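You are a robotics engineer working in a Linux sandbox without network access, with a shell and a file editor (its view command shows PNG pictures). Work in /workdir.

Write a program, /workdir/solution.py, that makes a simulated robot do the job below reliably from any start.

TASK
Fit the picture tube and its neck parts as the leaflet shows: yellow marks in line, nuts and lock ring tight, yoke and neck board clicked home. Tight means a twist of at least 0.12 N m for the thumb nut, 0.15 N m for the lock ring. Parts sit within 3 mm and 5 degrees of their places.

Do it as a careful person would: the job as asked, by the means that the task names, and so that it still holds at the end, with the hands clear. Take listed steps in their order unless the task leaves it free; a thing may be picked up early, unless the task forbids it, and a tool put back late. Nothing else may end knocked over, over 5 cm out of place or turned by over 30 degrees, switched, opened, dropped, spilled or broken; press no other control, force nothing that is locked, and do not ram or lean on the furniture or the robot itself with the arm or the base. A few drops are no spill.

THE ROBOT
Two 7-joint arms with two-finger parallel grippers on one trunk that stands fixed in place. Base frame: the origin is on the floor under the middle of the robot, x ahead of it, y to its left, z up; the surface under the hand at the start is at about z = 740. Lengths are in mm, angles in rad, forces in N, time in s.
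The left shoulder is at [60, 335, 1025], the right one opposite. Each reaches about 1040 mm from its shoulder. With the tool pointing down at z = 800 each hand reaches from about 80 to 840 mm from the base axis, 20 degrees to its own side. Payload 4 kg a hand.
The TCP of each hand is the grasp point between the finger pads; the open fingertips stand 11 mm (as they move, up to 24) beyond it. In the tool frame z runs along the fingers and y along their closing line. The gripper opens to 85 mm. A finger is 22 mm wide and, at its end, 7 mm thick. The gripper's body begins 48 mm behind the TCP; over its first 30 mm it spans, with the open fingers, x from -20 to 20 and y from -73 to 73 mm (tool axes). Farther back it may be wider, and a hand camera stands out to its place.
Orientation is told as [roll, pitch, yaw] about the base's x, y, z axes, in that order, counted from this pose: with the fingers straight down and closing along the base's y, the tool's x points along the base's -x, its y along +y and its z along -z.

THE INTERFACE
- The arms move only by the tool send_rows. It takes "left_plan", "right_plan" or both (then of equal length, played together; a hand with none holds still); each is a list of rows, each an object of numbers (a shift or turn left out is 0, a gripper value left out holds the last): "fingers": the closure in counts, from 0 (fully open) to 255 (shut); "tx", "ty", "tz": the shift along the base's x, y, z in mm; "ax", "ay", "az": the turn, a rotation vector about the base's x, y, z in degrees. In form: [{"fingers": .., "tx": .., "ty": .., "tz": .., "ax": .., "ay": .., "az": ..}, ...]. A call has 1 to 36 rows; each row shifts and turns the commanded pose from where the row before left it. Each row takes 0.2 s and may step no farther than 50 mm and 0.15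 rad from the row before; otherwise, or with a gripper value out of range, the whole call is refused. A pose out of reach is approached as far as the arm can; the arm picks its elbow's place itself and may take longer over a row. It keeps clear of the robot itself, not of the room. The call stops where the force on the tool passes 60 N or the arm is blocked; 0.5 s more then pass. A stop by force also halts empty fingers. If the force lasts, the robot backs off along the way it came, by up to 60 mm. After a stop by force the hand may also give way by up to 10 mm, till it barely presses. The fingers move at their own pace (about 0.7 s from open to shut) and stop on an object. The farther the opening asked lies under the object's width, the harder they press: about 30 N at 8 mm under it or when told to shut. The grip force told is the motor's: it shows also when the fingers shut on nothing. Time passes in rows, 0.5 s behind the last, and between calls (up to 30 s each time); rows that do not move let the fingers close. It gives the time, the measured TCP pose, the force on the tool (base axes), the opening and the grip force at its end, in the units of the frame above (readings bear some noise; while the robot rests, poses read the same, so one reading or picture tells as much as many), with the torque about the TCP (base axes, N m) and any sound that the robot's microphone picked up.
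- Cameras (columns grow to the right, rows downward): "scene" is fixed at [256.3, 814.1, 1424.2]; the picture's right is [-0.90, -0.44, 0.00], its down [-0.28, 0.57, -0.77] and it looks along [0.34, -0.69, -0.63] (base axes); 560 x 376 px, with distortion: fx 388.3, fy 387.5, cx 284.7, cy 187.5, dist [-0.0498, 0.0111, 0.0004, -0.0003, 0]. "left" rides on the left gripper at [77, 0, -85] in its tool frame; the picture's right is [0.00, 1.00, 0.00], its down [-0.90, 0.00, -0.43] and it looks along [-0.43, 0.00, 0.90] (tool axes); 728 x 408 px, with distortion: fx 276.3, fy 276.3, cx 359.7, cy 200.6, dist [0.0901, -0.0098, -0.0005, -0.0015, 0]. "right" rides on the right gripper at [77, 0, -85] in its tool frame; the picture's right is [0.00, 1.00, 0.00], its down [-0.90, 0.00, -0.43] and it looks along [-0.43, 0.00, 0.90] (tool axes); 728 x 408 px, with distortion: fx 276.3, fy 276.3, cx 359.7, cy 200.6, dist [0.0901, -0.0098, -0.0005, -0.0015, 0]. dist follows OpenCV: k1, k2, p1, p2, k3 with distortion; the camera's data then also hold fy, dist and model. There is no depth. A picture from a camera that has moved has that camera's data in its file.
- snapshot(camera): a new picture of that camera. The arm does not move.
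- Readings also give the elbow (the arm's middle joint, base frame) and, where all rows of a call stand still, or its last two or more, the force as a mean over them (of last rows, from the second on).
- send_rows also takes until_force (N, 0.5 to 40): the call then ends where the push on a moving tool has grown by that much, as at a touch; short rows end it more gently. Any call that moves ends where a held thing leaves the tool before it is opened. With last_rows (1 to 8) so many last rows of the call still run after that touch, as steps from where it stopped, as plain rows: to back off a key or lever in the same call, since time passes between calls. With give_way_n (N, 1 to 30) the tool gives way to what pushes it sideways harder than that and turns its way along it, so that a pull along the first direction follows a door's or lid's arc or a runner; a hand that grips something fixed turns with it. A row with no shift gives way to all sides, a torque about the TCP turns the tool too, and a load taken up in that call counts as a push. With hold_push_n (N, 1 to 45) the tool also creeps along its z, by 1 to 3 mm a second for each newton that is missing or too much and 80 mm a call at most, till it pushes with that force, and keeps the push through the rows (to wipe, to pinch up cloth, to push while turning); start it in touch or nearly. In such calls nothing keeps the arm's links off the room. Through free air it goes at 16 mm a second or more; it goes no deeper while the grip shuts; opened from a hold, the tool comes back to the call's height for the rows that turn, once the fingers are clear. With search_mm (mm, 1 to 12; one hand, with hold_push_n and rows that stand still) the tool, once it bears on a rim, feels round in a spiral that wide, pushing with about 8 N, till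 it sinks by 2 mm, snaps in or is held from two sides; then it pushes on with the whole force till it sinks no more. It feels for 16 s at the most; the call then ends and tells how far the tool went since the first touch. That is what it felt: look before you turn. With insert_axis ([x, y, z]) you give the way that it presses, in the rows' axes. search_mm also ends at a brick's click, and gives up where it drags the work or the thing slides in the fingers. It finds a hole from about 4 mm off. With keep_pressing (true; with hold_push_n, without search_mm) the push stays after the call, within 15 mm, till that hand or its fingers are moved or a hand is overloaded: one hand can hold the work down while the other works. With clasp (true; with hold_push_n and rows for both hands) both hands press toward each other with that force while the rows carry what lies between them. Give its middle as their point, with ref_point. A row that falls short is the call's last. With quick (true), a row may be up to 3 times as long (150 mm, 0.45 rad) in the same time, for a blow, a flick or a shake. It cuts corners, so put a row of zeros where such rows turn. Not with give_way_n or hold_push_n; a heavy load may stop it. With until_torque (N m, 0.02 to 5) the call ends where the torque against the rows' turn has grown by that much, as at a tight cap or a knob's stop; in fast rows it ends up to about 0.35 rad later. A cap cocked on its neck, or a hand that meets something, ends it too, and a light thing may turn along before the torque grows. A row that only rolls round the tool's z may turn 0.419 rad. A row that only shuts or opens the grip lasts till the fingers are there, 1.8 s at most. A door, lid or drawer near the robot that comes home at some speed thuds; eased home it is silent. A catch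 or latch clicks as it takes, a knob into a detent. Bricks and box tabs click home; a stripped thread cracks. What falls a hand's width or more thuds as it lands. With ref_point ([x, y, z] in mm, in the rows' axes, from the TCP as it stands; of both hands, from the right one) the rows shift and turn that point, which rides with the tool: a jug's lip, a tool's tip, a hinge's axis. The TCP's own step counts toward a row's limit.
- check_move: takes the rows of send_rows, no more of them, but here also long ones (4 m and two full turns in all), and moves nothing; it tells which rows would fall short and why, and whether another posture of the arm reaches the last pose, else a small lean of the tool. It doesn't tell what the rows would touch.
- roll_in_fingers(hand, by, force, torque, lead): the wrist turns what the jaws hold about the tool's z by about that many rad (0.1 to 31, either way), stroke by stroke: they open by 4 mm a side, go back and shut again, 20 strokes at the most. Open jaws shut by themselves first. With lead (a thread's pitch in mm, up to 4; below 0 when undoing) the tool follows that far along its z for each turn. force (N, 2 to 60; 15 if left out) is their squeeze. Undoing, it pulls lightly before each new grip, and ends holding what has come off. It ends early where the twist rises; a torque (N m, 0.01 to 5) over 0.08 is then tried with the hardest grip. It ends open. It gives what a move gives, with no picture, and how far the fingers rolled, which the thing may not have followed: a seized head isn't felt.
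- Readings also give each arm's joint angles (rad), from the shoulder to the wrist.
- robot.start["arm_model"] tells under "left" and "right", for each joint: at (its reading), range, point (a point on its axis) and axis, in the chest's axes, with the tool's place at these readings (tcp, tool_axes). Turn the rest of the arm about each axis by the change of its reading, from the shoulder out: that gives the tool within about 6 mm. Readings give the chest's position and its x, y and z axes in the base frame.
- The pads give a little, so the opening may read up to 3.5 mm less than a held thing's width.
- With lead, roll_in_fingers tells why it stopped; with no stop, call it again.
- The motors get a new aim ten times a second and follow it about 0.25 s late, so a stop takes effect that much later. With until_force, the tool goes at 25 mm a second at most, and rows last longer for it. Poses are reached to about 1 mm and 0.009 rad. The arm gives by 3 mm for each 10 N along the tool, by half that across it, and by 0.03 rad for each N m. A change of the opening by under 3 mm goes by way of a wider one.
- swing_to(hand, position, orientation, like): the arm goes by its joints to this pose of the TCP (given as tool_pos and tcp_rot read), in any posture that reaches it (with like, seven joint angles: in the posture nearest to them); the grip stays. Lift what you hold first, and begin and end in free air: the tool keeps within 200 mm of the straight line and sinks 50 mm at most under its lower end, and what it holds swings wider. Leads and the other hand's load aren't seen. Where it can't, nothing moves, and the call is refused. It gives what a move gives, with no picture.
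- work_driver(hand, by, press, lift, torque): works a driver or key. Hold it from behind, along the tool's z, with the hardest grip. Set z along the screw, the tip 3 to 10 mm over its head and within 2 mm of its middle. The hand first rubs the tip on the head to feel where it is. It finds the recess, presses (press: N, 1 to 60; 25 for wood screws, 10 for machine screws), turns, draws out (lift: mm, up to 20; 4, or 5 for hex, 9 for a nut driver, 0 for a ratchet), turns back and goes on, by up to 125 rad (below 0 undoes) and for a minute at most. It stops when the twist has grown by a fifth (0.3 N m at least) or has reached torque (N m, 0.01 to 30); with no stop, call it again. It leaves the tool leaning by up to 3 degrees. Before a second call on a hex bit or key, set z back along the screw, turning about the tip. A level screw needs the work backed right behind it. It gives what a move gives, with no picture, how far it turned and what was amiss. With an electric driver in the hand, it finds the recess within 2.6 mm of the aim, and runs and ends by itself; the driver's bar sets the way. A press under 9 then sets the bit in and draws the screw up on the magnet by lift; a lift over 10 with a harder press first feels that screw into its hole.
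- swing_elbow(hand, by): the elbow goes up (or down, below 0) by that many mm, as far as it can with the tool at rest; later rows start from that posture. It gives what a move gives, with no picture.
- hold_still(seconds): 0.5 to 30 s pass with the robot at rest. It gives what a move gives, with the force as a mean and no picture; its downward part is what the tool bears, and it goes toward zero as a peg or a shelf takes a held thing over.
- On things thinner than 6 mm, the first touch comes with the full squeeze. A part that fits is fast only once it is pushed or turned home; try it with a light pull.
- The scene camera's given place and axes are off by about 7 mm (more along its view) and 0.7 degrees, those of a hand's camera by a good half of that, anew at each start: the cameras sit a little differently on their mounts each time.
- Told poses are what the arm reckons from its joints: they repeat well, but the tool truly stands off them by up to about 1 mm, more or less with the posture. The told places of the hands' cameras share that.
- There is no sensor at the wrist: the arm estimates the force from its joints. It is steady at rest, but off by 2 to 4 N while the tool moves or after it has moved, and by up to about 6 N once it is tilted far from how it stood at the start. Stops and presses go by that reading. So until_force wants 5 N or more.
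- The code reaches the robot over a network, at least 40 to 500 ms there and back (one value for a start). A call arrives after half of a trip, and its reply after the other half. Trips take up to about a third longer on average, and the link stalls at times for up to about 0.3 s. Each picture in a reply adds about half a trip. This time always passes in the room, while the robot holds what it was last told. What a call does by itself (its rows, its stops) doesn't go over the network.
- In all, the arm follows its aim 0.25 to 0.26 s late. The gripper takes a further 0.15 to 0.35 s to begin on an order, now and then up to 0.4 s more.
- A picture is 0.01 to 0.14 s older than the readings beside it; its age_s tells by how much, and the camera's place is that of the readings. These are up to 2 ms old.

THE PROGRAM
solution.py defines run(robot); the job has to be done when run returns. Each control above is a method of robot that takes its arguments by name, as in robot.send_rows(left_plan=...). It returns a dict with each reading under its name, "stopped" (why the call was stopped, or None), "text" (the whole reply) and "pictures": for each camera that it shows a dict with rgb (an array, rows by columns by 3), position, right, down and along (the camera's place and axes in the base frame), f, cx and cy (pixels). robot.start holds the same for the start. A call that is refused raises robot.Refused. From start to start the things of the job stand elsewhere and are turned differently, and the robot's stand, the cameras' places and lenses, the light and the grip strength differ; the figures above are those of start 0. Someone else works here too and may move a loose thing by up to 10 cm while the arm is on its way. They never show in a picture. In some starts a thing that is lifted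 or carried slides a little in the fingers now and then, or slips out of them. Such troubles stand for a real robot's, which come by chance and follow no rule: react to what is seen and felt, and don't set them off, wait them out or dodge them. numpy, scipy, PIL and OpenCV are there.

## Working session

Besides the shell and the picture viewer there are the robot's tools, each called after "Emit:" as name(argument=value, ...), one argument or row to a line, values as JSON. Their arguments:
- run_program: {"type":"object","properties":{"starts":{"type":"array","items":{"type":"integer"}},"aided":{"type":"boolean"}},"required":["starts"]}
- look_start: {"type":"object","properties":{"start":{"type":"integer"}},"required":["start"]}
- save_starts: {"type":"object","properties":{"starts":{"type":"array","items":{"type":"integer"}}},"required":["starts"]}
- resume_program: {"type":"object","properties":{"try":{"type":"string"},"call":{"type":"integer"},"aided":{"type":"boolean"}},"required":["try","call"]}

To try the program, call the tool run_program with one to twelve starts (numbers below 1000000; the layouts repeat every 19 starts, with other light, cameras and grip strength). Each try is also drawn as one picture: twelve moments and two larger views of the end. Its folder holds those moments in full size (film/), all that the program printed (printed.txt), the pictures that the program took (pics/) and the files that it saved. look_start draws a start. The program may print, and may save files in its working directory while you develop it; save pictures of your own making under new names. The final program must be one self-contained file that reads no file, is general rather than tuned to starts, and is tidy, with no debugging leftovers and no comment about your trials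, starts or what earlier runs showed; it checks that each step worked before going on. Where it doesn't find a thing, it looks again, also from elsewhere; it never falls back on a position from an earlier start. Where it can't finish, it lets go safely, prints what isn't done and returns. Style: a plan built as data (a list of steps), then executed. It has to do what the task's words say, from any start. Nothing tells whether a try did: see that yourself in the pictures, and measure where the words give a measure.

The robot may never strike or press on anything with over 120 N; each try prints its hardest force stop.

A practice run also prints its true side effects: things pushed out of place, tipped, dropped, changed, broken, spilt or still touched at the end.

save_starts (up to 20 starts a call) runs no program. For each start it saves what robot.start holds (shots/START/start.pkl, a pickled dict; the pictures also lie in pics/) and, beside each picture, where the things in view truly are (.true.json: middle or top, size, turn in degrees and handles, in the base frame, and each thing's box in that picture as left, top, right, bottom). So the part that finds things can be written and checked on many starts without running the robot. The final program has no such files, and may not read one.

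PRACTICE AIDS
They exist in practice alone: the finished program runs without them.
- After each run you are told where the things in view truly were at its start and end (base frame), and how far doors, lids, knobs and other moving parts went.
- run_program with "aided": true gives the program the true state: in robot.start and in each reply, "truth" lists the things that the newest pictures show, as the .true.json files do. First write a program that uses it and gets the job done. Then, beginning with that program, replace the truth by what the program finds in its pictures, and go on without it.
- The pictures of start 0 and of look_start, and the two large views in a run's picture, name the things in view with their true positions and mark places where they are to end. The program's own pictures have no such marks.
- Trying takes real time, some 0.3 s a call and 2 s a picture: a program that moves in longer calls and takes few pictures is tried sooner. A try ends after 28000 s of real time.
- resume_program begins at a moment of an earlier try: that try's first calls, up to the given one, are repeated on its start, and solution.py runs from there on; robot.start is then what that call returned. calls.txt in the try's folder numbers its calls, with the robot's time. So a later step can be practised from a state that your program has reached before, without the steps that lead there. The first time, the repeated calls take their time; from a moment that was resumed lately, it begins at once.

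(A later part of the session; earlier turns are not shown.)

```bash
cd /workdir; cat src/a_geometry.py src/b_models.py
```

```text
"""Fits the picture tube and its neck parts into the television front, as the leaflet shows.

Every part has a small model of coloured convex solids. The hand cameras find a part by its colours and fit the
model's outline to the pictures; the same solids keep the hands clear. PLAN, at the end, lists the steps.
Lengths are in mm, angles in degrees, poses are 4 x 4 matrices in the base frame.
"""
import contextlib
import functools
import itertools
from collections import namedtuple

import cv2
import numpy as np
from scipy.spatial.transform import Rotation

TABLE = 740.0
UP = np.array([0.0, 0.0, 1.0])


# ---------------------------------------------------------------------------------------------------- poses

def frame(position=(0, 0, 0), turn=(0, 0, 0)):
    """The pose with this position and this rotation vector."""
    pose = np.eye(4)
    pose[:3, :3] = Rotation.from_rotvec(turn, degrees=True).as_matrix()
    pose[:3, 3] = position
    return pose


def shift(x=0.0, y=0.0, z=0.0):
    return frame((x, y, z))


def spin(angle):
    return frame(turn=(0, 0, angle))


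def inverse(pose):
    return np.linalg.inv(pose)


def place(pose, points):
    return np.asarray(points, float) @ pose[:3, :3].T + pose[:3, 3]


def turn_of(pose):
    return Rotation.from_matrix(pose[:3, :3]).as_rotvec(degrees=True)


def yaw_of(pose):
    """The turn about the vertical that is left once the pose's z is set upright."""
    return np.degrees(np.arctan2(pose[..., 1, 0] - pose[..., 0, 1], pose[..., 0, 0] + pose[..., 1, 1]))


def tilt_of(pose):
    return angle_between(pose[..., :3, 2], UP)


def wrap(angle):
    return (angle + 180.0) % 360.0 - 180.0


def bearing(vectors):
    return np.degrees(np.arctan2(np.asarray(vectors)[..., 1], np.asarray(vectors)[..., 0]))


def angle_between(a, b):
    return np.degrees(np.arccos(np.clip((a * b).sum(axis=-1), -1, 1)))


def unit(vectors):
    return vectors / (np.linalg.norm(vectors, axis=-1, keepdims=True) + 1e-12)


def apart(a, b):
    """The distance and the angle between two poses."""
    return np.linalg.norm(a[:3, 3] - b[:3, 3]), np.linalg.norm(turn_of(inverse(a) @ b))


def alike(poses, pose, distance, angle):
    """Which of the poses lie within this distance and this angle of a pose."""
    trace = (poses[..., :3, :3] * pose[:3, :3]).sum(axis=(-2, -1))
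    near = np.linalg.norm(poses[..., :3, 3] - pose[:3, 3], axis=-1) < distance
    return near & (trace > 1 + 2 * np.cos(np.radians(angle)))


# --------------------------------------------------------------------------------------------------- solids

def circle(radius, z, x=0.0, y=0.0):
    angles = np.linspace(0, 2 * np.pi, int(np.clip(radius * 2.5, 16, 40)), endpoint=False)
    return np.c_[x + radius * np.cos(angles), y + radius * np.sin(angles), np.full(len(angles), float(z))]


def oblong(half_x, half_y, corner, z):
    """A rectangle with round corners."""
    points = [(sx * (half_x - corner) + corner * np.cos(a), sy * (half_y - corner) + corner * np.sin(a), z)
              for k, (sx, sy) in enumerate(((1, 1), (-1, 1), (-1, -1), (1, -1)))
              for a in np.radians(90 * k + np.linspace(0, 90, 8))]
    return np.array(points)


class Solid:
    """A convex body between two level outlines, the upper over the lower; bore is a Solid cut out of it."""

    def __init__(self, low, high, colour, bore=None, at=np.eye(4), traced=True):
        self.colour, self.bore, self.traced = colour, bore, traced
        low, high = place(at, low), place(at, high)
        after = np.roll(np.arange(len(low)), -1)
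        sides = unit(np.cross(high[after] - low, high - low[after]))
        cap = np.tile(at[:3, 2], (len(low), 1))
        self.corners = np.r_[low, high]
        self.normals = np.r_[sides, -cap[:1], cap[:1]]
        self.offsets = (self.corners @ self.normals.T).max(axis=0)
        self.middle = self.corners.mean(axis=0)
        self.radius = np.linalg.norm(self.corners - self.middle, axis=1).max()
        self.edges = [(low, low[after], sides, -cap), (high, high[after], sides, cap),
                      (low[after], high[after], sides, sides[after])]
        if bore is not None:
            self.edges += [(start, end, -side, face) for start, end, side, face in bore.edges[:2]]

    def span(self, origin, rays, faces=slice(None)):
        """How far along each ray it enters and leaves."""
        slope = rays @ self.normals[faces].T
        reach = (self.offsets[faces] - self.normals[faces] @ origin) / np.where(abs(slope) < 1e-9, 1e-9, slope)
        return np.where(slope <= -1e-9, reach, 0).max(axis=1), np.where(slope > -1e-9, reach, np.inf).min(axis=1)

    def hit(self, origin, rays):
        """How far along each unit ray it is met, or infinity."""
        depth = np.full(len(rays), np.inf)
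        near = np.linalg.norm(np.cross(rays, self.middle - origin), axis=1) < self.radius
        if near.any():
            enter, leave = self.span(origin, rays[near])
            if self.bore is not None:
                first, last = self.bore.span(origin, rays[near], slice(-2))
                enter = np.where((first <= enter) & (enter < last), last, enter)
            depth[near] = np.where(enter < leave, enter, np.inf)
        return depth

    def filling(self, count):
        """Points spread through the solid."""
        low, high = np.split(self.corners, 2)
        around, up, out = (np.arange(1, count + 1)[:, None] * (0.8192, 0.6710, 0.5497) % 1).T
        index, part = np.divmod(around * len(low), 1)
        rim = [ring[index.astype(int)] * (1 - part[:, None]) + np.roll(ring, -1, 0)[index.astype(int)] * part[:, None]
               for ring in (low, high)]
        hollow = 0 if self.bore is None else self.bore.radius / self.radius
        out = 0.95 * np.sqrt(hollow + (1 - hollow) * out)[:, None]
        low, high = (ring.mean(axis=0) + (edge - ring.mean(axis=0)) * out for ring, edge in zip((low, high), rim))
        return low + (high - low) * (0.05 + 0.9 * up[:, None])

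    def distance(self, points, hollow=False, faces=slice(None)):
        """A lower bound of each point's distance; below 0 inside. The bore is filled unless hollow is asked for."""
        outside = (points @ self.normals[faces].T - self.offsets[faces]).max(axis=1)
        return np.maximum(outside, -self.bore.distance(points, faces=slice(-2))) if hollow and self.bore else outside


def box(xs, ys, zs, colour, **more):
    outline = [(xs[0], ys[0]), (xs[1], ys[0]), (xs[1], ys[1]), (xs[0], ys[1])]
    return Solid(*[np.c_[outline, [z] * 4] for z in zs], colour, **more)


def drum(radius, zs, colour, top=None, bore=None, x=0.0, y=0.0, **more):
    low = circle(radius, zs[0], x, y)
    high = np.c_[(low[:, :2] - (x, y)) * (top or radius) / radius + (x, y), low[:, 2] * 0 + zs[1]]
    hole = drum(bore, zs, colour, x=x, y=y, **more) if bore else None
    return Solid(low, high, colour, hole, **more)


class Model:
    """A thing made of solids, with points along their edges, `pitch` apart."""

    def __init__(self, solids, pitch=1.5):
        self.solids = solids
        self.colours = np.array([solid.colour for solid in solids] + [""])
        self.corners = np.concatenate([solid.corners for solid in solids])
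        self.middle = (self.corners.min(axis=0) + self.corners.max(axis=0)) / 2
        self.radius = np.linalg.norm(self.corners - self.middle, axis=1).max()
        samples = []
        for index, solid in enumerate(solids):
            for start, end, face, other in (e for edges in solid.edges for e in zip(*edges) if solid.traced):
                count = max(1, int(np.linalg.norm(end - start) / pitch))
                samples += [np.r_[start + (end - start) * (k + 0.5) / count, unit(end - start), face, other, index]
                            for k in range(count)]
        samples = np.reshape(samples, (-1, 13))
        self.points, self.tangents, self.faces, self.others = np.split(samples[:, :12], 4, axis=1)
        self.owners = samples[:, 12].astype(int)
        spread = np.arange(0, len(samples), 1 + len(samples) // 120)
        outward = (1.5 + self.radius / 45) * unit(self.faces + self.others)[spread]
        self.targets = np.concatenate([solid.filling(max(8, 100 // len(solids))) for solid in solids]
                                      + [self.points[spread] + side * outward for side in (-1, 1.5)])

    def cast(self, pose, origin, rays):
        """For each ray from origin: the index of the first solid it meets (or -1), and how far off."""
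        origin, rays = place(inverse(pose), origin), rays @ pose[:3, :3]
        if not (np.linalg.norm(np.cross(rays, self.middle - origin), axis=1) < self.radius).any():
            return np.full(len(rays), -1), np.full(len(rays), np.inf)
        depths = np.array([solid.hit(origin, rays) for solid in self.solids])
        depth = depths.min(axis=0)
        return np.where(np.isfinite(depth), depths.argmin(axis=0), -1), depth

    def distance(self, pose, points, hollow=False):
        points = place(inverse(pose), points)
        return np.min([solid.distance(points, hollow) for solid in self.solids], axis=0)


# ---------------------------------------------------------------------------------------------------- models

# The bounds of hue, saturation and brightness (the grey bench has 1); a colour may have several sets.
COLOURS = {
    "red": [((-3, 15), (0.33, 2), (0.2, 9))],
    "copper": [((12, 28), (0.42, 2), (0.2, 9))],
    "brown": [((19, 36), (0.3, 2), (0.3, 9))],
    "brass": [((32, 45), (0.28, 2), (0.2, 9)), ((32, 70), (0.17, 0.55), (1.2, 9))],
    "mirror": [((24, 45), (0.28, 2), (0.2, 9)), ((32, 70), (0.17, 0.55), (1.2, 9)), ((9, 45), (0.66, 2), (0.2, 9))],
    "glare": [((32, 45), (0.28, 2), (0.2, 9)), ((32, 70), (0.17, 2), (1.2, 9)), (None, (-1, 2), (1.45, 9))],
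    "sheen": [((9, 45), (0.28, 2), (0.2, 9)), ((32, 70), (0.17, 2), (1.2, 9)), (None, (-1, 2), (1.45, 9))],
    "yellow": [((40, 62), (0.42, 2), (0.55, 9))],
    "green": [((114, 154), (0.26, 2), (0.4, 9))],
    "purple": [((252, 292), (0.26, 2), (0.4, 9))],
    "glass": [((75, 190), (0.025, 0.17), (0.35, 1.3))],
    "white": [(None, (-1, 0.2), (1.15, 9))],
    "ivory": [(None, (-1, 0.3), (0.6, 9))],
    "metal": [(None, (-1, 0.22), (0.5, 9))],
    "black": [(None, (-1, 0.24), (-1, 0.62))],
    "pitch": [(None, (-1, 0.3), (-1, 0.4))],
    "dull": [(None, (-1, 0.2), (0.15, 1.05))],
    "bench": [(None, (-1, 0.12), (0.6, 1.24))],
    "hole": [(None, (-1, 2), (-1, 0.7))],
}
BENCH_LIKE = ("ivory", "metal", "dull")
RING_COLOURS = ("purple", "white", "green")
STUDS = [(80, 64), (-80, -64), (80, -64), (-80, 64)]


def front_model():
    (back, ahead), side, wall, floor = (-100, 149.7), 81.85, 19.7, 3.9
    solids = [box((122 - 17, 143), (-62, -16), (floor, 5.5), "brown", traced=False),
              drum(22, (floor, 13), "metal", top=13, x=122, y=28, traced=False),
              drum(12, (13, 21), "black", x=122, y=28, traced=False),
              box((-12, 12), (-side, -61.9), (floor, floor + 0.3), "yellow"),
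              box((-12, 12), (-side - 0.3, -side + 2.8), (7.8, wall + 0.3), "yellow")]
    for xs, ys, top in (((back, ahead), (-side, 2.5 - side), wall), ((back, ahead), (side - 2.5, side), wall),
                        ((back, back + 2.5), (-side, side), wall), ((ahead - 2.5, ahead), (-side, side), wall),
                        ((back, ahead), (-side, -42.4), floor), ((back, ahead), (42.4, side), floor),
                        ((back, -55.25), (-side, side), floor), ((55.25, ahead), (-side, side), floor)):
        solids.append(box(xs, ys, (0, top), "red"))
    for x, y in STUDS:
        solids += [drum(7, (floor, 26.5), "red", x=x, y=y), drum(2.45, (26.5, 37.2), "metal", x=x, y=y),
                   drum(2.45, (37.2, 39.2), "metal", top=1.5, x=x, y=y)]
    return Model(solids, 3)


def tube_model():
    solids = [Solid(oblong(63.5, 50.7, 18.2, 0), oblong(64.5, 51.7, 18.2, 11.9), "glass", traced=False),
              Solid(oblong(65.3, 52.5, 19, 11.9), oblong(65.3, 52.5, 19, 27.5), "metal"),
              Solid(oblong(64.5, 51.7, 18.2, 27.5), oblong(61.95, 49.4, 19.8, 37.8), "glass"),
              Solid(oblong(61.95, 49.4, 19.8, 37.8), oblong(50, 41.9, 26, 56), "black"),
              Solid(oblong(50, 41.9, 26, 56), oblong(26.05, 26.05, 26.04, 77.7), "black"),
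              drum(26.04, (77.7, 103.1), "glass", top=11.8), drum(11, (103.1, 176), "clear", traced=False),
              drum(6, (176, 184), "clear", traced=False), drum(4.4, (184, 184.4), "ivory"),
              box((-12, 12), (-52.8, -51.7), (12.4, 27), "yellow"),
              box((-13, 13), (-8.04, 8.04), (-0.5, 0.2), "yellow", at=frame((0, -46.17, 47), (69.7, 0, 0)))]
    for x, y in STUDS:
        at = shift(x, y) @ spin(bearing((x, 1.128 * y)))
        solids += [drum(8.8, (21.1, 22.7), "metal", bore=3.75, at=at),
                   box((-32, -5), (-6.8, 6.8), (21.1, 22.7), "metal", at=at)]
    return Model(solids, 2.5)


def ring_model(colour):
    """A magnet ring; the sides of a white one lie in shade and are of no use to the eye."""
    layers = [((0, 3.9), "clear"), ((3.9, 4), colour)] if colour == "white" else [((0, 4), colour)]
    return Model([solid for zs, tone in layers for solid in (
        drum(21.04, zs, tone, bore=14.6, traced=tone == colour),
        box((19, 29.9), (-3.74, 3.74), zs, tone, traced=tone == colour))], 1.2)


FRONT, TUBE = front_model(), tube_model()
NUT = Model([drum(6.74, (0.02, 7.7), "mirror"), drum(8.15, (7.7, 17.7), "mirror"), drum(8.15, (17.7, 17.9), "glare"),
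             drum(6.74, (0, 0.02), "sheen"), drum(2.6, (-0.05, 17.95), "hole")], 1)
YOKE = Model([drum(29.06, (0, 8.5), "ivory"), drum(28.4, (8.5, 24.9), "copper", top=22.7),
              drum(22.66, (24.9, 36.1), "black"), drum(14, (36.1, 73.6), "ivory", bore=11.6),
              box((-10.8, 10.8), (-28.9, -18), (20.3, 33.8), "yellow")])
LOCK = Model([drum(20.2, (0, 11.6), "pitch", bore=14.55), drum(20.2, (11.6, 11.8), "dull", bore=14.55)], 1.2)
STAND = Model([drum(17, (-8, 0), ""), drum(12.5, (0, 2.5), "")])
BOARD = Model([drum(13, (0, 11.6), "ivory"), box((-25, 25), (-25, 25), (11.6, 13.2), "brown"),
               box((-8.85, 8.85), (-9.9, 11.9), (13.2, 27.7), "ivory"),
               box((-10.95, 10.95), (-24, -16.3), (13.2, 20.9), "yellow")])


def finger_tip(gap):
    """How far the fingertips stand beyond the TCP at this opening."""
    return 24.3 - 57.15 + np.sqrt(57.15 ** 2 - (gap / 2 - 6.2) ** 2)


def slab(outline, span, colour, at, **more):
    return Solid(*[np.c_[outline, [z] * len(outline)] for z in span], colour, at=at, **more)


@functools.lru_cache(maxsize=None)
def gripper(gap):
    """The fingers, their links, the gripper's body and the camera, in the tool frame."""
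    half, tip = gap / 2 + 0.13, finger_tip(gap)
    elbow = np.array([55.4, -63.5]) + np.array([6.7, -23.8]) * (gap / 85) ** 0.9
    pad = [(-10.9, tip - 37.3), (10.9, tip - 37.3), (10.9, tip - 3), (8.9, tip), (-8.9, tip), (-10.9, tip - 3)]
    inner = [(half + 2, tip - 37), (8, -72), (20, -82), (half + 17, tip - 46), (half + 12, tip - 37)]
    outer = [(half + 7, tip - 36), (half + 7, tip - 50), elbow + (-6, -6), elbow + (6, -4), (half + 32, tip - 47)]
    solids = []
    for side in (spin(0), spin(180)):
        across, along = side @ frame(turn=(90, 0, 0)), side @ spin(90) @ frame(turn=(90, 0, 0))
        solids += [slab(pad, (-half - 1.65, -half), "black", across),
                   slab(pad, (-half - 6.75, -half - 1.65), "metal", across),
                   slab([(half + 6.75, tip - 5), (half + 6.75, tip - 40), (half + 16, tip - 40), (half + 11, tip - 5)],
                        (-7.5, 7.5), "black", along, traced=False),
                   slab(inner, (-19.5, 19.5), "black", along, traced=False),
                   slab(outer, (-13.5, 13.5), "black", along, traced=False)]
    return Model(solids + [box((-20, 20), (-38, 38), (-100, -48), "black", traced=False)], 1)
```

```bash
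cd /workdir; cat src/d_find.py src/e_hand.py
```

```text
# ---------------------------------------------------------------------------------------------------- finding

# Of a kind of part: its model and telling colour; the bands (colour, height, radii, least share) that hint at it from
# above, a share below 0 meaning "at most"; how it may stand; by how much it may lean; whether its yaw shows.
Kind = namedtuple("Kind", "name model colour bands stances lean marked rivals")
Found = namedtuple("Found", "pose score colours edges")


def yaws(step):
    return [spin(angle) for angle in range(0, 360, step)]


def ring_kind(colour):
    bands = [(colour, 12, 15, 21, 0.6), (colour, 12, 0, 9, -0.3), (colour, 12, 28, 34, -0.4)]
    return Kind(colour + " ring", ring_model(colour), colour, bands, yaws(15), 3, True, 1)


KINDS = {kind.name: kind for kind in (
    Kind("front", FRONT, "red", [("red", 0, 60, 80, 0.7), ("red", 0, 0, 30, -0.3)], yaws(10), 0.3, True, 2),
    Kind("tube", TUBE, "black", [("black", 65, 34, 46, 0.7), ("glass", 90, 12, 23, 0.5), ("glass", 65, 34, 46, -0.4)],
         yaws(15), 7, True, 5),
    Kind("nut", NUT, "brass", [("brass", 10, 0, 8, 0.5), ("brass", 8, 20, 26, -0.25)],
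         [np.eye(4), frame(turn=(180, 0, 0))] + [turn @ frame(turn=(0, 90, 0)) for turn in yaws(20)], 0.5, False, 3),
    Kind("yoke", YOKE, "copper",
         [("copper", 16, 22, 30, 0.25), ("ivory", 60, 0, 13, 0.6), ("copper", 16, 42, 50, -0.4)], yaws(15), 7, True, 3),
    *map(ring_kind, RING_COLOURS),
    Kind("lock ring", LOCK, "pitch", [("black", 6, 12, 21, 0.7), ("pitch", 6, 10, 22, 0.2), ("black", 6, 30, 36, -0.3)],
         [np.eye(4)], 8, False, 1),
    Kind("neck board", BOARD, "brown",
         [("brown", 11, 14, 25, 0.3), ("ivory", 22, 0, 9, 0.6), ("yellow", 16, 15, 26, 0.05),
          ("brown", 11, 42, 50, -0.4)], yaws(15), 14, True, 3))}


def fallen(name, band, tilts, step, roll_step=360):
    """A kind of part as it may lie after a fall: also at these tilts, any way round."""
    kind = KINDS[name]
    stances = [turn @ frame(turn=(0, tilt, 0)) @ roll
               for tilt in tilts for turn in yaws(step) for roll in yaws(roll_step)]
    beyond = (band[0], band[1], 1.6 * band[3], 1.6 * band[3] + 8, -0.4)
    return kind._replace(bands=[band, beyond], stances=kind.stances + stances, lean=12, rivals=5)


FALLEN = {kind.name: kind for kind in (
    KINDS["front"],
    fallen("tube", ("black", 65, 20, 46, 0.7), (18,), 60, 30),
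    fallen("nut", ("brass", 10, 0, 9, 0.5), (45, 135), 30),
    fallen("yoke", ("copper", 25, 0, 28, 0.25), (35, 100), 30, 90),
    *[fallen(colour + " ring", (colour, 10, 0, 22, 0.3), (25, 55), 60, 30) for colour in RING_COLOURS],
    fallen("lock ring", ("pitch", 10, 0, 20, 0.3), (30, 60, 90), 30),
    fallen("neck board", ("brown", 14, 0, 25, 0.3), (45, 90, 140), 45, 90))}
BENCH = ((240, 880), (-620, 620))
CELL = 2.5
LIKELY, SURE = 0.55, 0.72


def around(point, reach):
    return [(max(centre - reach, low), min(centre + reach, high)) for centre, (low, high) in zip(point, BENCH)]


def promise(kind, views, places):
    """For each of a table of places: how well the colours round it, seen from above, fit the kind's bands."""
    total, count = np.zeros(places.shape[:2]), np.full(places.shape[:2], 0.3)
    for view in views:
        fits, seen = 1, True
        for colour, height, inner, outer, share in kind.bands:
            pixels = view.project(places + height * UP)
            shown = view.shows(pixels).astype(np.float32)
            radii = np.hypot(*np.meshgrid(*[np.arange(-(outer // CELL), outer // CELL + 1) * CELL] * 2))
            band = ((radii >= inner) & (radii <= outer)).astype(np.float32)
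            cover, like = (cv2.filter2D(layer.astype(np.float32), -1, band / band.sum())
                           for layer in (shown, shown * view.like(colour, pixels)))
            like /= np.maximum(cover, 0.1)
            fits = fits * (np.tanh(like / share) if share > 0 else 1 - np.tanh((like / share) ** 2 / 2))
            seen = seen & (cover > 0.5)
        total += cv2.dilate(fits * seen, np.ones((3, 3)))
        count += seen
    return cv2.GaussianBlur(total / count, (0, 0), 1)


def hints(kind, views, area, earlier):
    """Yields the places in the area that promise more than they did in earlier views, the best first."""
    places = np.dstack(np.meshgrid(*[np.arange(low, high, CELL) for low, high in area], [TABLE + 4]))
    hint = promise(kind, views, places) - promise(kind, earlier, places)
    while hint.max() > 0.06:
        spot = places[np.unravel_index(hint.argmax(), hint.shape)]
        hint[np.linalg.norm(places - spot, axis=2) < max(0.7 * kind.model.radius, 16)] = 0
        yield spot


class Pattern:
    """The colours that a part in a given pose should show, on it and just round it, in some views."""

    def __init__(self, kind, pose, views, others, pivot=None):
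        self.pose, self.about = pose, shift(*place(pose, kind.model.middle)) if pivot is None else pivot
        self.key, self.patches, self.counts = kind.colour, [], {}
        aims = place(pose, kind.model.targets)
        for view in views:
            origin = view.camera[:3, 3]
            rays = unit(aims - origin)
            met, depth = kind.model.cast(pose, origin, rays)
            points = origin + rays * np.where(met < 0, np.linalg.norm(aims - origin, axis=1), depth)[:, None]
            pixels = view.project(points)
            slopes = np.stack([view.project(place(nudged(np.eye(4), self.about, step), points)) - pixels
                               for step in np.eye(6)]).astype(np.float32)
            colours = np.where(view.inside(pixels) & ~view.hidden(points, others), kind.model.colours[met], "clear")
            for colour in set(colours) - {"clear"}:
                chosen = colours == colour
                self.patches.append((view, colour, pixels[chosen].astype(np.float32), slopes[:, chosen]))
                self.counts[colour] = self.counts.get(colour, 0) + chosen.sum()

    def agreement(self, steps=np.zeros((1, 6))):
        """From 0 to 1, for each small step (shift and turn) of the pose: how well the views agree."""
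        if sum(self.counts.values()) - self.counts.get("", 0) < 30:
            return np.zeros(len(steps))
        shares = dict.fromkeys(self.counts, 0)
        for view, colour, pixels, slopes in self.patches:
            like = view.like(colour or self.key, pixels + np.tensordot(steps.astype(np.float32), slopes, 1))
            shares[colour] += (like if colour else 1 - like).sum(axis=1) / self.counts[colour]
        weights = [np.sqrt(min(count, 10 if colour == "hole" else 60)) for colour, count in self.counts.items()]
        return np.exp(np.average(np.log(0.1 + 0.9 * np.array(list(shares.values()))), axis=0, weights=weights))

    def best(self, steps):
        scores = self.agreement(steps)
        return scores.max(), nudged(self.pose, self.about, steps[scores.argmax()])

    def climb(self, spread):
        """The best pose near by: random steps, drawn ever closer round those that agree best."""
        draws = np.random.default_rng(0).normal(size=(4, 250, 6))
        steps = draws[0] * spread
        for draw in draws[1:]:
            leaders = steps[np.argsort(self.agreement(steps))[-25:]]
            steps = leaders.mean(axis=0) + draw * leaders.std(axis=0)
        return self.best(steps)[1]


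def foot_height(model, pose):
    """How far the model's lowest point is above the bench."""
    return place(pose, model.corners)[:, 2].min() - TABLE


def standing(kind, stance, spot):
    """A part in this stance, the middle of its telling colour over the spot and its lowest point on the bench."""
    heights = [solid.middle[2] for solid in kind.model.solids if solid.colour == kind.colour] or kind.model.middle[2:]
    heart = place(stance, (*kind.model.middle[:2], np.mean(heights)))
    return shift(*(spot - heart)[:2], -foot_height(kind.model, stance)) @ stance


def plausible(found):
    """The score, less a little where the part would have to lean on something."""
    return found.score - min(abs((tilt_of(found.pose) + 45) % 90 - 45), 12) / 150


def match(kind, spot, views, others):
    """The best pose of a part that rests near the spot."""
    reach = 5 + kind.model.radius / 6
    across = np.linspace(-reach, reach, 9)
    steps = np.array(list(itertools.product(across, across, (0, 8, 15), [0], [0], [0])))
    rough = sorted((Pattern(kind, standing(kind, stance, spot), views, others).best(steps)
                    for stance in kind.stances), key=lambda result: -result[0])
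    rivals = []
    for score, pose in rough:
        unlike = [apart(pose, rival)[1] if kind.marked else abs(tilt_of(pose) - tilt_of(rival)) for rival in rivals]
        if score > max(0.4, rough[0][0] - 0.2) and min(unlike, default=180) > 35 and len(rivals) < kind.rivals:
            rivals.append(pose)
    spread = np.array([reach / 3, reach / 3, 3, kind.lean, kind.lean, 10 if len(kind.stances) > 1 else 0.1])
    results = [Found(rough[0][1], 0, rough[0][0], 0)]
    for pose in rivals:
        for share in (1, 0.7, 0.4):
            pose = Pattern(kind, pose, views, others).climb(spread * share)
        results.append(refine(kind, pose, views, others, (5, 5, 3, kind.lean / 2, kind.lean / 2, 6)))
    return max(results, key=plausible if kind.name == "nut" else lambda found: found.score)


def refine(kind, pose, views, others, slack, **options):
    """Fits the outline, starting from a pose that is nearly right, and judges the result."""
    fitted = fit([(kind.model, np.eye(4))], pose, views, slack, others, **options)
    colours = Pattern(kind, fitted.pose, views, others).agreement()[0]
    return Found(fitted.pose, colours * (1 + fitted.edges) / 2, colours, fitted.edges)


def refine_turned(kind, pose, views, others, slack, **options):
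    """Like refine(), for a part that may have turned a little about its own axis."""
    fits = {turn: refine(kind, pose @ spin(turn), views, others, slack, **options)
            for turn in ((0, -11, 11) if kind.marked else (0,))}
    return fits[max(fits, key=lambda turn: fits[turn].score - abs(turn) / 300)]


def at_rest(kind, found, views, others):
    """A part's pose, set level where it nearly is; a round part's y axis is set level in any case."""
    axis, middle = found.pose[:3, 2], place(found.pose, kind.model.middle)
    tilt = tilt_of(found.pose)
    level = min((0, 90, 180), key=lambda angle: abs(angle - tilt))
    if kind.marked:
        stance = spin(yaw_of(found.pose)) if tilt < 5.5 else frame(turn=turn_of(found.pose))
    elif abs(tilt - level) < 6:
        stance = spin(bearing(axis) if level == 90 else 0) @ frame(turn=(0, level, 0))
    else:
        stance = spin(bearing(axis)) @ frame(turn=(0, tilt, 0))
    pose = shift(*middle) @ stance @ shift(*-kind.model.middle)
    slack = (3, 3, 2, 0.01, 0.01, 4 if kind.marked or level == 90 else 0.01)
    pose = fit([(kind.model, np.eye(4))], pose, views, slack, others, (2, 2), shift(*middle)).pose
    return shift(z=max(0, -foot_height(kind.model, pose))) @ pose


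def showing(views, point, others, most=3):
    """The nearest views that show a point."""
    seen = [view for view in views if view.shows(view.project(point)) and not view.hidden(point[None], others)[0]]
    return sorted(seen, key=lambda view: np.linalg.norm(view.camera[:3, 3] - point))[:most]


def credible(model, pose, views, others):
    """Whether a part in this pose would stay out of the others, and show clear of them and of their yellow marks."""
    def unclear(view):
        origin = view.camera[:3, 3]
        marks = [other.colours[other.cast(at, origin, unit(points - origin))[0]] == "yellow" for other, at in others]
        return np.any(marks + [view.hidden(points, others, by_hand=False)], axis=0).mean()

    points = place(pose, np.r_[[solid.middle for solid in model.solids], model.targets])
    depth = -model.distance(pose, points, hollow=True)
    clash = any((depth - other.distance(at, points, hollow=True))[depth > 0].max() > 4.5 for other, at in others)
    return not clash and any(unclear(view) < 0.6 for view in views)


def search(kind, views, others, wanted=1, area=BENCH, earlier=()):
    """The parts of a kind that the views show in the area, the surest first; not the others, nor any seen earlier."""
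    def taken(point):
        return any(model.distance(pose, [point]) < (9 if model is kind.model else 0) for model, pose in others)

    found, spots = [], (spot for spot in hints(kind, views, area, earlier) if not taken(spot + 6 * UP))
    for spot in itertools.islice(spots, 2 * wanted + 8):
        near = showing(views, spot + kind.model.middle[2] * UP, others)
        one = match(kind, spot, near, others)
        middle = place(one.pose, kind.model.middle)
        if one.score < LIKELY or one.edges < 0.35 or not -12 < foot_height(kind.model, one.pose) < 32:
            continue
        if taken(middle) or not credible(kind.model, one.pose, near, others):
            continue
        if Pattern(kind, one.pose, showing(earlier, middle, others), others).agreement()[0] > one.colours - 0.15:
            continue
        clear = [np.linalg.norm(middle - place(other.pose, kind.model.middle)) > kind.model.radius for other in found]
        if all(one.score > other.score or beside for other, beside in zip(found, clear)):
            found = list(itertools.compress(found, clear)) + [one._replace(pose=at_rest(kind, one, near, others))]
        if sum(one.score > SURE + 0.1 for one in found) >= wanted:
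            break
    return sorted(found, key=lambda one: -one.score)


def caught(kind, lost, views, others):
    """The part, if it has caught on something straight under the pose in which it was lost."""
    steps = np.array(list(itertools.product(*[(-3, 0, 3)] * 2, (-3, 0, 3), [0], [0], (-12, 0, 12))))
    _, pose = max((Pattern(kind, shift(z=-drop) @ lost, views, others).best(steps)
                   for drop in np.arange(0, max(1, foot_height(kind.model, lost)), 8)), key=lambda result: result[0])
    for share in (1, 0.5):
        pose = Pattern(kind, pose, views, others).climb(share * np.array([2, 2, 3, 6, 6, 12]))
    found = refine(kind, pose, views, others, (3, 3, 3, 4, 4, 6))
    return [found._replace(pose=at_rest(kind, found, views, others))] if found.score > LIKELY else []


# ------------------------------------------------------------------------------------------------------ hands

DOWN = frame(turn=(0, 180, 0))
UPPER_ARM, FOREARM, WRIST, REACH = 420.8, 314.3, 310.0, 724.0


class Setback(Exception):
    """Something went wrong that another attempt may put right."""


class Slip(Setback):
    """The held part has left the fingers."""


class Stuck(Setback):
    """The arm hasn't got to where it was sent."""


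class Astray(Setback):
    """The front isn't where it was."""


def tool_pose(position, yaw, lean=(0, 0)):
    """Fingers down, turned by yaw, then leant by a level rotation vector."""
    return frame(position, (*lean, 0)) @ spin(yaw) @ DOWN


def lean_of(pose):
    """The level rotation vector that takes the vertical to the pose's z."""
    return unit(np.cross(UP, pose[:3, 2]))[:2] * tilt_of(pose)


def counts(gap):
    return float(np.interp(gap, (0, 8.4, 18.1, 32.2, 45.2, 58.2, 72.2, 85.3), (255, 230, 200, 160, 120, 80, 40, 0)))


@functools.lru_cache(maxsize=None)
def hull(gap):
    """Points that fill the hand, its camera and the wrist, in the tool frame."""
    bulk = [box((56, 107), (-28, 28), (-120, -73), ""), box((-63, 60), (-25, 25), (-145, -86), ""),
            box((40, 80), (-48, 48), (-205, -140), ""), drum(50, (-260, -95), "")]
    return np.concatenate([np.r_[solid.corners, solid.filling(int(min(5 * solid.radius, 400)))]
                           for solid in gripper(gap).solids + bulk])


class Hand:
    """One arm with its gripper and camera. held is the part in its fingers, grip that part's pose in the tool frame."""

    def __init__(self, robot, side):
        self.robot, self.side = robot, side
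        arm = robot.start["arm_model"][side]
        self.shoulder = np.add(arm["point"][1], robot.start["chest position"])
        self.outward = np.sign(self.shoulder[1])
        self.sense = np.sign(np.dot(arm["axis"][6], arm["tool_axes"][2]))
        self.eye, self.held, self.grip, self.clicked, self.unreached = Eye(), None, None, False, []
        self.rest = self.facing(np.array([470, 500 * self.outward, 1080]), 180 - 110 * self.outward)
        self.note(robot.start)

    def note(self, reply):
        self.pose = frame(reply[self.side + "_tool_pos"])
        self.pose[:3, :3] = Rotation.from_euler("xyz", reply[self.side + "_tcp_rot"]).as_matrix() @ DOWN[:3, :3]
        self.gap = reply[self.side + "_finger_gap"]
        self.joints = np.array(reply[self.side + "_joint angles"])
        heard = " ".join(line for line in reply["text"].splitlines() if "heard" in line)
        self.clicked |= "snap" in heard or "click" in heard

    def look(self):
        return View(self.eye, self.robot.snapshot(camera=self.side)["pictures"][self.side], self.gap)

    def wrist(self, poses):
        return poses[..., :3, 3] - WRIST * poses[..., :3, 2] - self.shoulder

    def heading(self, poses):
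        """The tool's yaw against the arm's direction, 0 to 360; the wrist can't turn through 0."""
        return (yaw_of(poses @ DOWN) - bearing(self.wrist(poses))) % 360

    def facing(self, position, heading):
        return tool_pose(position, bearing(position - self.shoulder) + heading)

    def strain(self, poses):
        """How near these tool poses take the arm, elbow up, to its limits: 0 is at ease, over 1 is too much."""
        wrist, along = self.wrist(poses), poses[..., :3, 2]
        reach, side = np.linalg.norm(wrist, axis=-1), unit(np.cross(UP, wrist))
        bend = np.arccos(np.clip((reach ** 2 + FOREARM ** 2 - UPPER_ARM ** 2) / (2 * reach * FOREARM), -1, 1))
        forearm = unit(wrist) * np.cos(bend)[..., None] + np.cross(side, unit(wrist)) * np.sin(bend)[..., None]
        hinge, pitch = unit(np.cross(forearm, along)), angle_between(forearm, along)
        twist = np.maximum(angle_between(hinge, -poses[..., :3, 1]), abs(self.heading(poses) - 180))
        other_shoulder = np.linalg.norm(wrist + self.shoulder * (0, 2, 0), axis=-1)
        failures = sum(alike(poses, pose, 70, 25) for pose in self.unreached) + 0 * reach
        return np.max([(reach - 660) / (REACH - 660), (320 - reach) / 70, (400 - other_shoulder) / 120,
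                       (pitch - 95) / 17, np.minimum((35 - pitch) / 25, 0.9), (angle_between(hinge, side) - 45) / 50,
                       (twist - 110) / 40, (0.88 + 0.08 * failures) * (failures > 0)], axis=0)

    @property
    def twisted(self):
        """Whether the wrist has flipped over or the elbow has swung far aside."""
        return self.joints[5] < -0.1 or abs(self.joints[2]) > 1.75

    def within_reach(self, pose, spare=6):
        """The pose, drawn level toward or away from the shoulder as far as the arm needs."""
        wrist = self.wrist(pose)
        out = np.linalg.norm(wrist[:2])
        most = np.sqrt((REACH - spare) ** 2 - wrist[2] ** 2)
        return shift(*wrist[:2] / out * (np.clip(out, min(spare * 8, 380), most) - out)) @ pose

    def way(self, goals, step, turn):
        """Poses from here through the goals, at most step and turn apart, without winding the wrist past its end."""
        poses = [self.pose]
        wound = 180 - self.sense * np.degrees(self.joints[6])
        heading = wound + wrap(self.heading(self.pose) - wound)
        for goal in goals:
            start = poses[-1]
            change = wrap(self.heading(goal) - heading)
            if abs(change) > 30:
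                change = self.heading(goal) - heading
            twist = change + wrap(bearing(self.wrist(goal)) - bearing(self.wrist(start)))
            first = np.r_[start[:3, 3], yaw_of(start @ DOWN), lean_of(start @ DOWN)]
            last = np.r_[goal[:3, 3], first[3] + twist, lean_of(goal @ DOWN)]
            count = max(np.linalg.norm((last - first)[:3]) / step, np.linalg.norm((last - first)[3:]) / turn, 0.5)
            poses += [tool_pose(at[:3], at[3], at[4:]) for at in np.linspace(first, last, int(np.ceil(count)) + 1)[1:]]
            heading += change
        return poses

    def send(self, rows, **options):
        """Plays rows, as far as the arm can follow them; tells why they were stopped, if they were."""
        for first in range(0, len(rows), 36):
            reply = self.robot.send_rows(**{self.side + "_plan": rows[first:first + 36]}, **options)
            self.note(reply)
            if self.held and self.gap < self.held.grip.width - 4:
                raise Slip(f"the {self.held.kind.name} slipped from the fingers")
            if reply["stopped"] or "out of reach" in reply["text"]:
                return reply["stopped"]
        return None

    def near_enough(self, goal):
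        """The goal, less a turn too small for the arm to follow; the held part's foot still gets to its place."""
        if apart(self.pose, goal)[1] > 0.6:
            return goal
        foot = self.grip[:3, 3] if self.held else (0, 0, 20)
        return shift(*place(goal, foot) - place(self.pose, foot)) @ self.pose

    def move(self, *goals, step=45, turn=7.5, gap=None, **options):
        poses = self.way([self.near_enough(goal) for goal in goals], step, turn)
        fingers = {} if gap is None else {"fingers": counts(gap)}
        steps = [np.r_[b[:3, 3] - a[:3, 3], turn_of(b @ inverse(a))].tolist() for a, b in zip(poses, poses[1:])]
        return self.send([dict(zip(("tx", "ty", "tz", "ax", "ay", "az"), row), **fingers) for row in steps], **options)

    def settle(self, goal, within=0.5):
        """Makes small corrections until the hand stands at the goal."""
        for _ in range(3):
            distance, angle = apart(self.pose, self.near_enough(goal))
            if distance < within and angle < 0.6:
                return
            if distance < 30 and angle < 20:
                self.move(goal, step=15)
        if max(apart(self.pose, goal)) > max(within, 2.5):
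            self.unreached.append(goal)
            raise Stuck(f"the {self.side} hand can't get to its place")

    def fingers(self, gap):
        self.send([{"fingers": counts(gap)}])

    def swing(self, goal):
        """Goes to a pose in free air by the joints, into the plain posture with the elbow up."""
        like = np.array([-self.sense * np.radians(bearing(self.wrist(goal))), 0.5, 0, 1.2, 0, 1.5,
                         self.sense * np.radians(180 - self.heading(goal))])
        angles = Rotation.from_matrix((goal @ DOWN)[:3, :3]).as_euler("xyz")
        try:
            self.note(self.robot.swing_to(hand=self.side, position=goal[:3, 3].tolist(), orientation=angles.tolist(),
                                          like=like.tolist()))
        except self.robot.Refused:
            self.move(goal)
```

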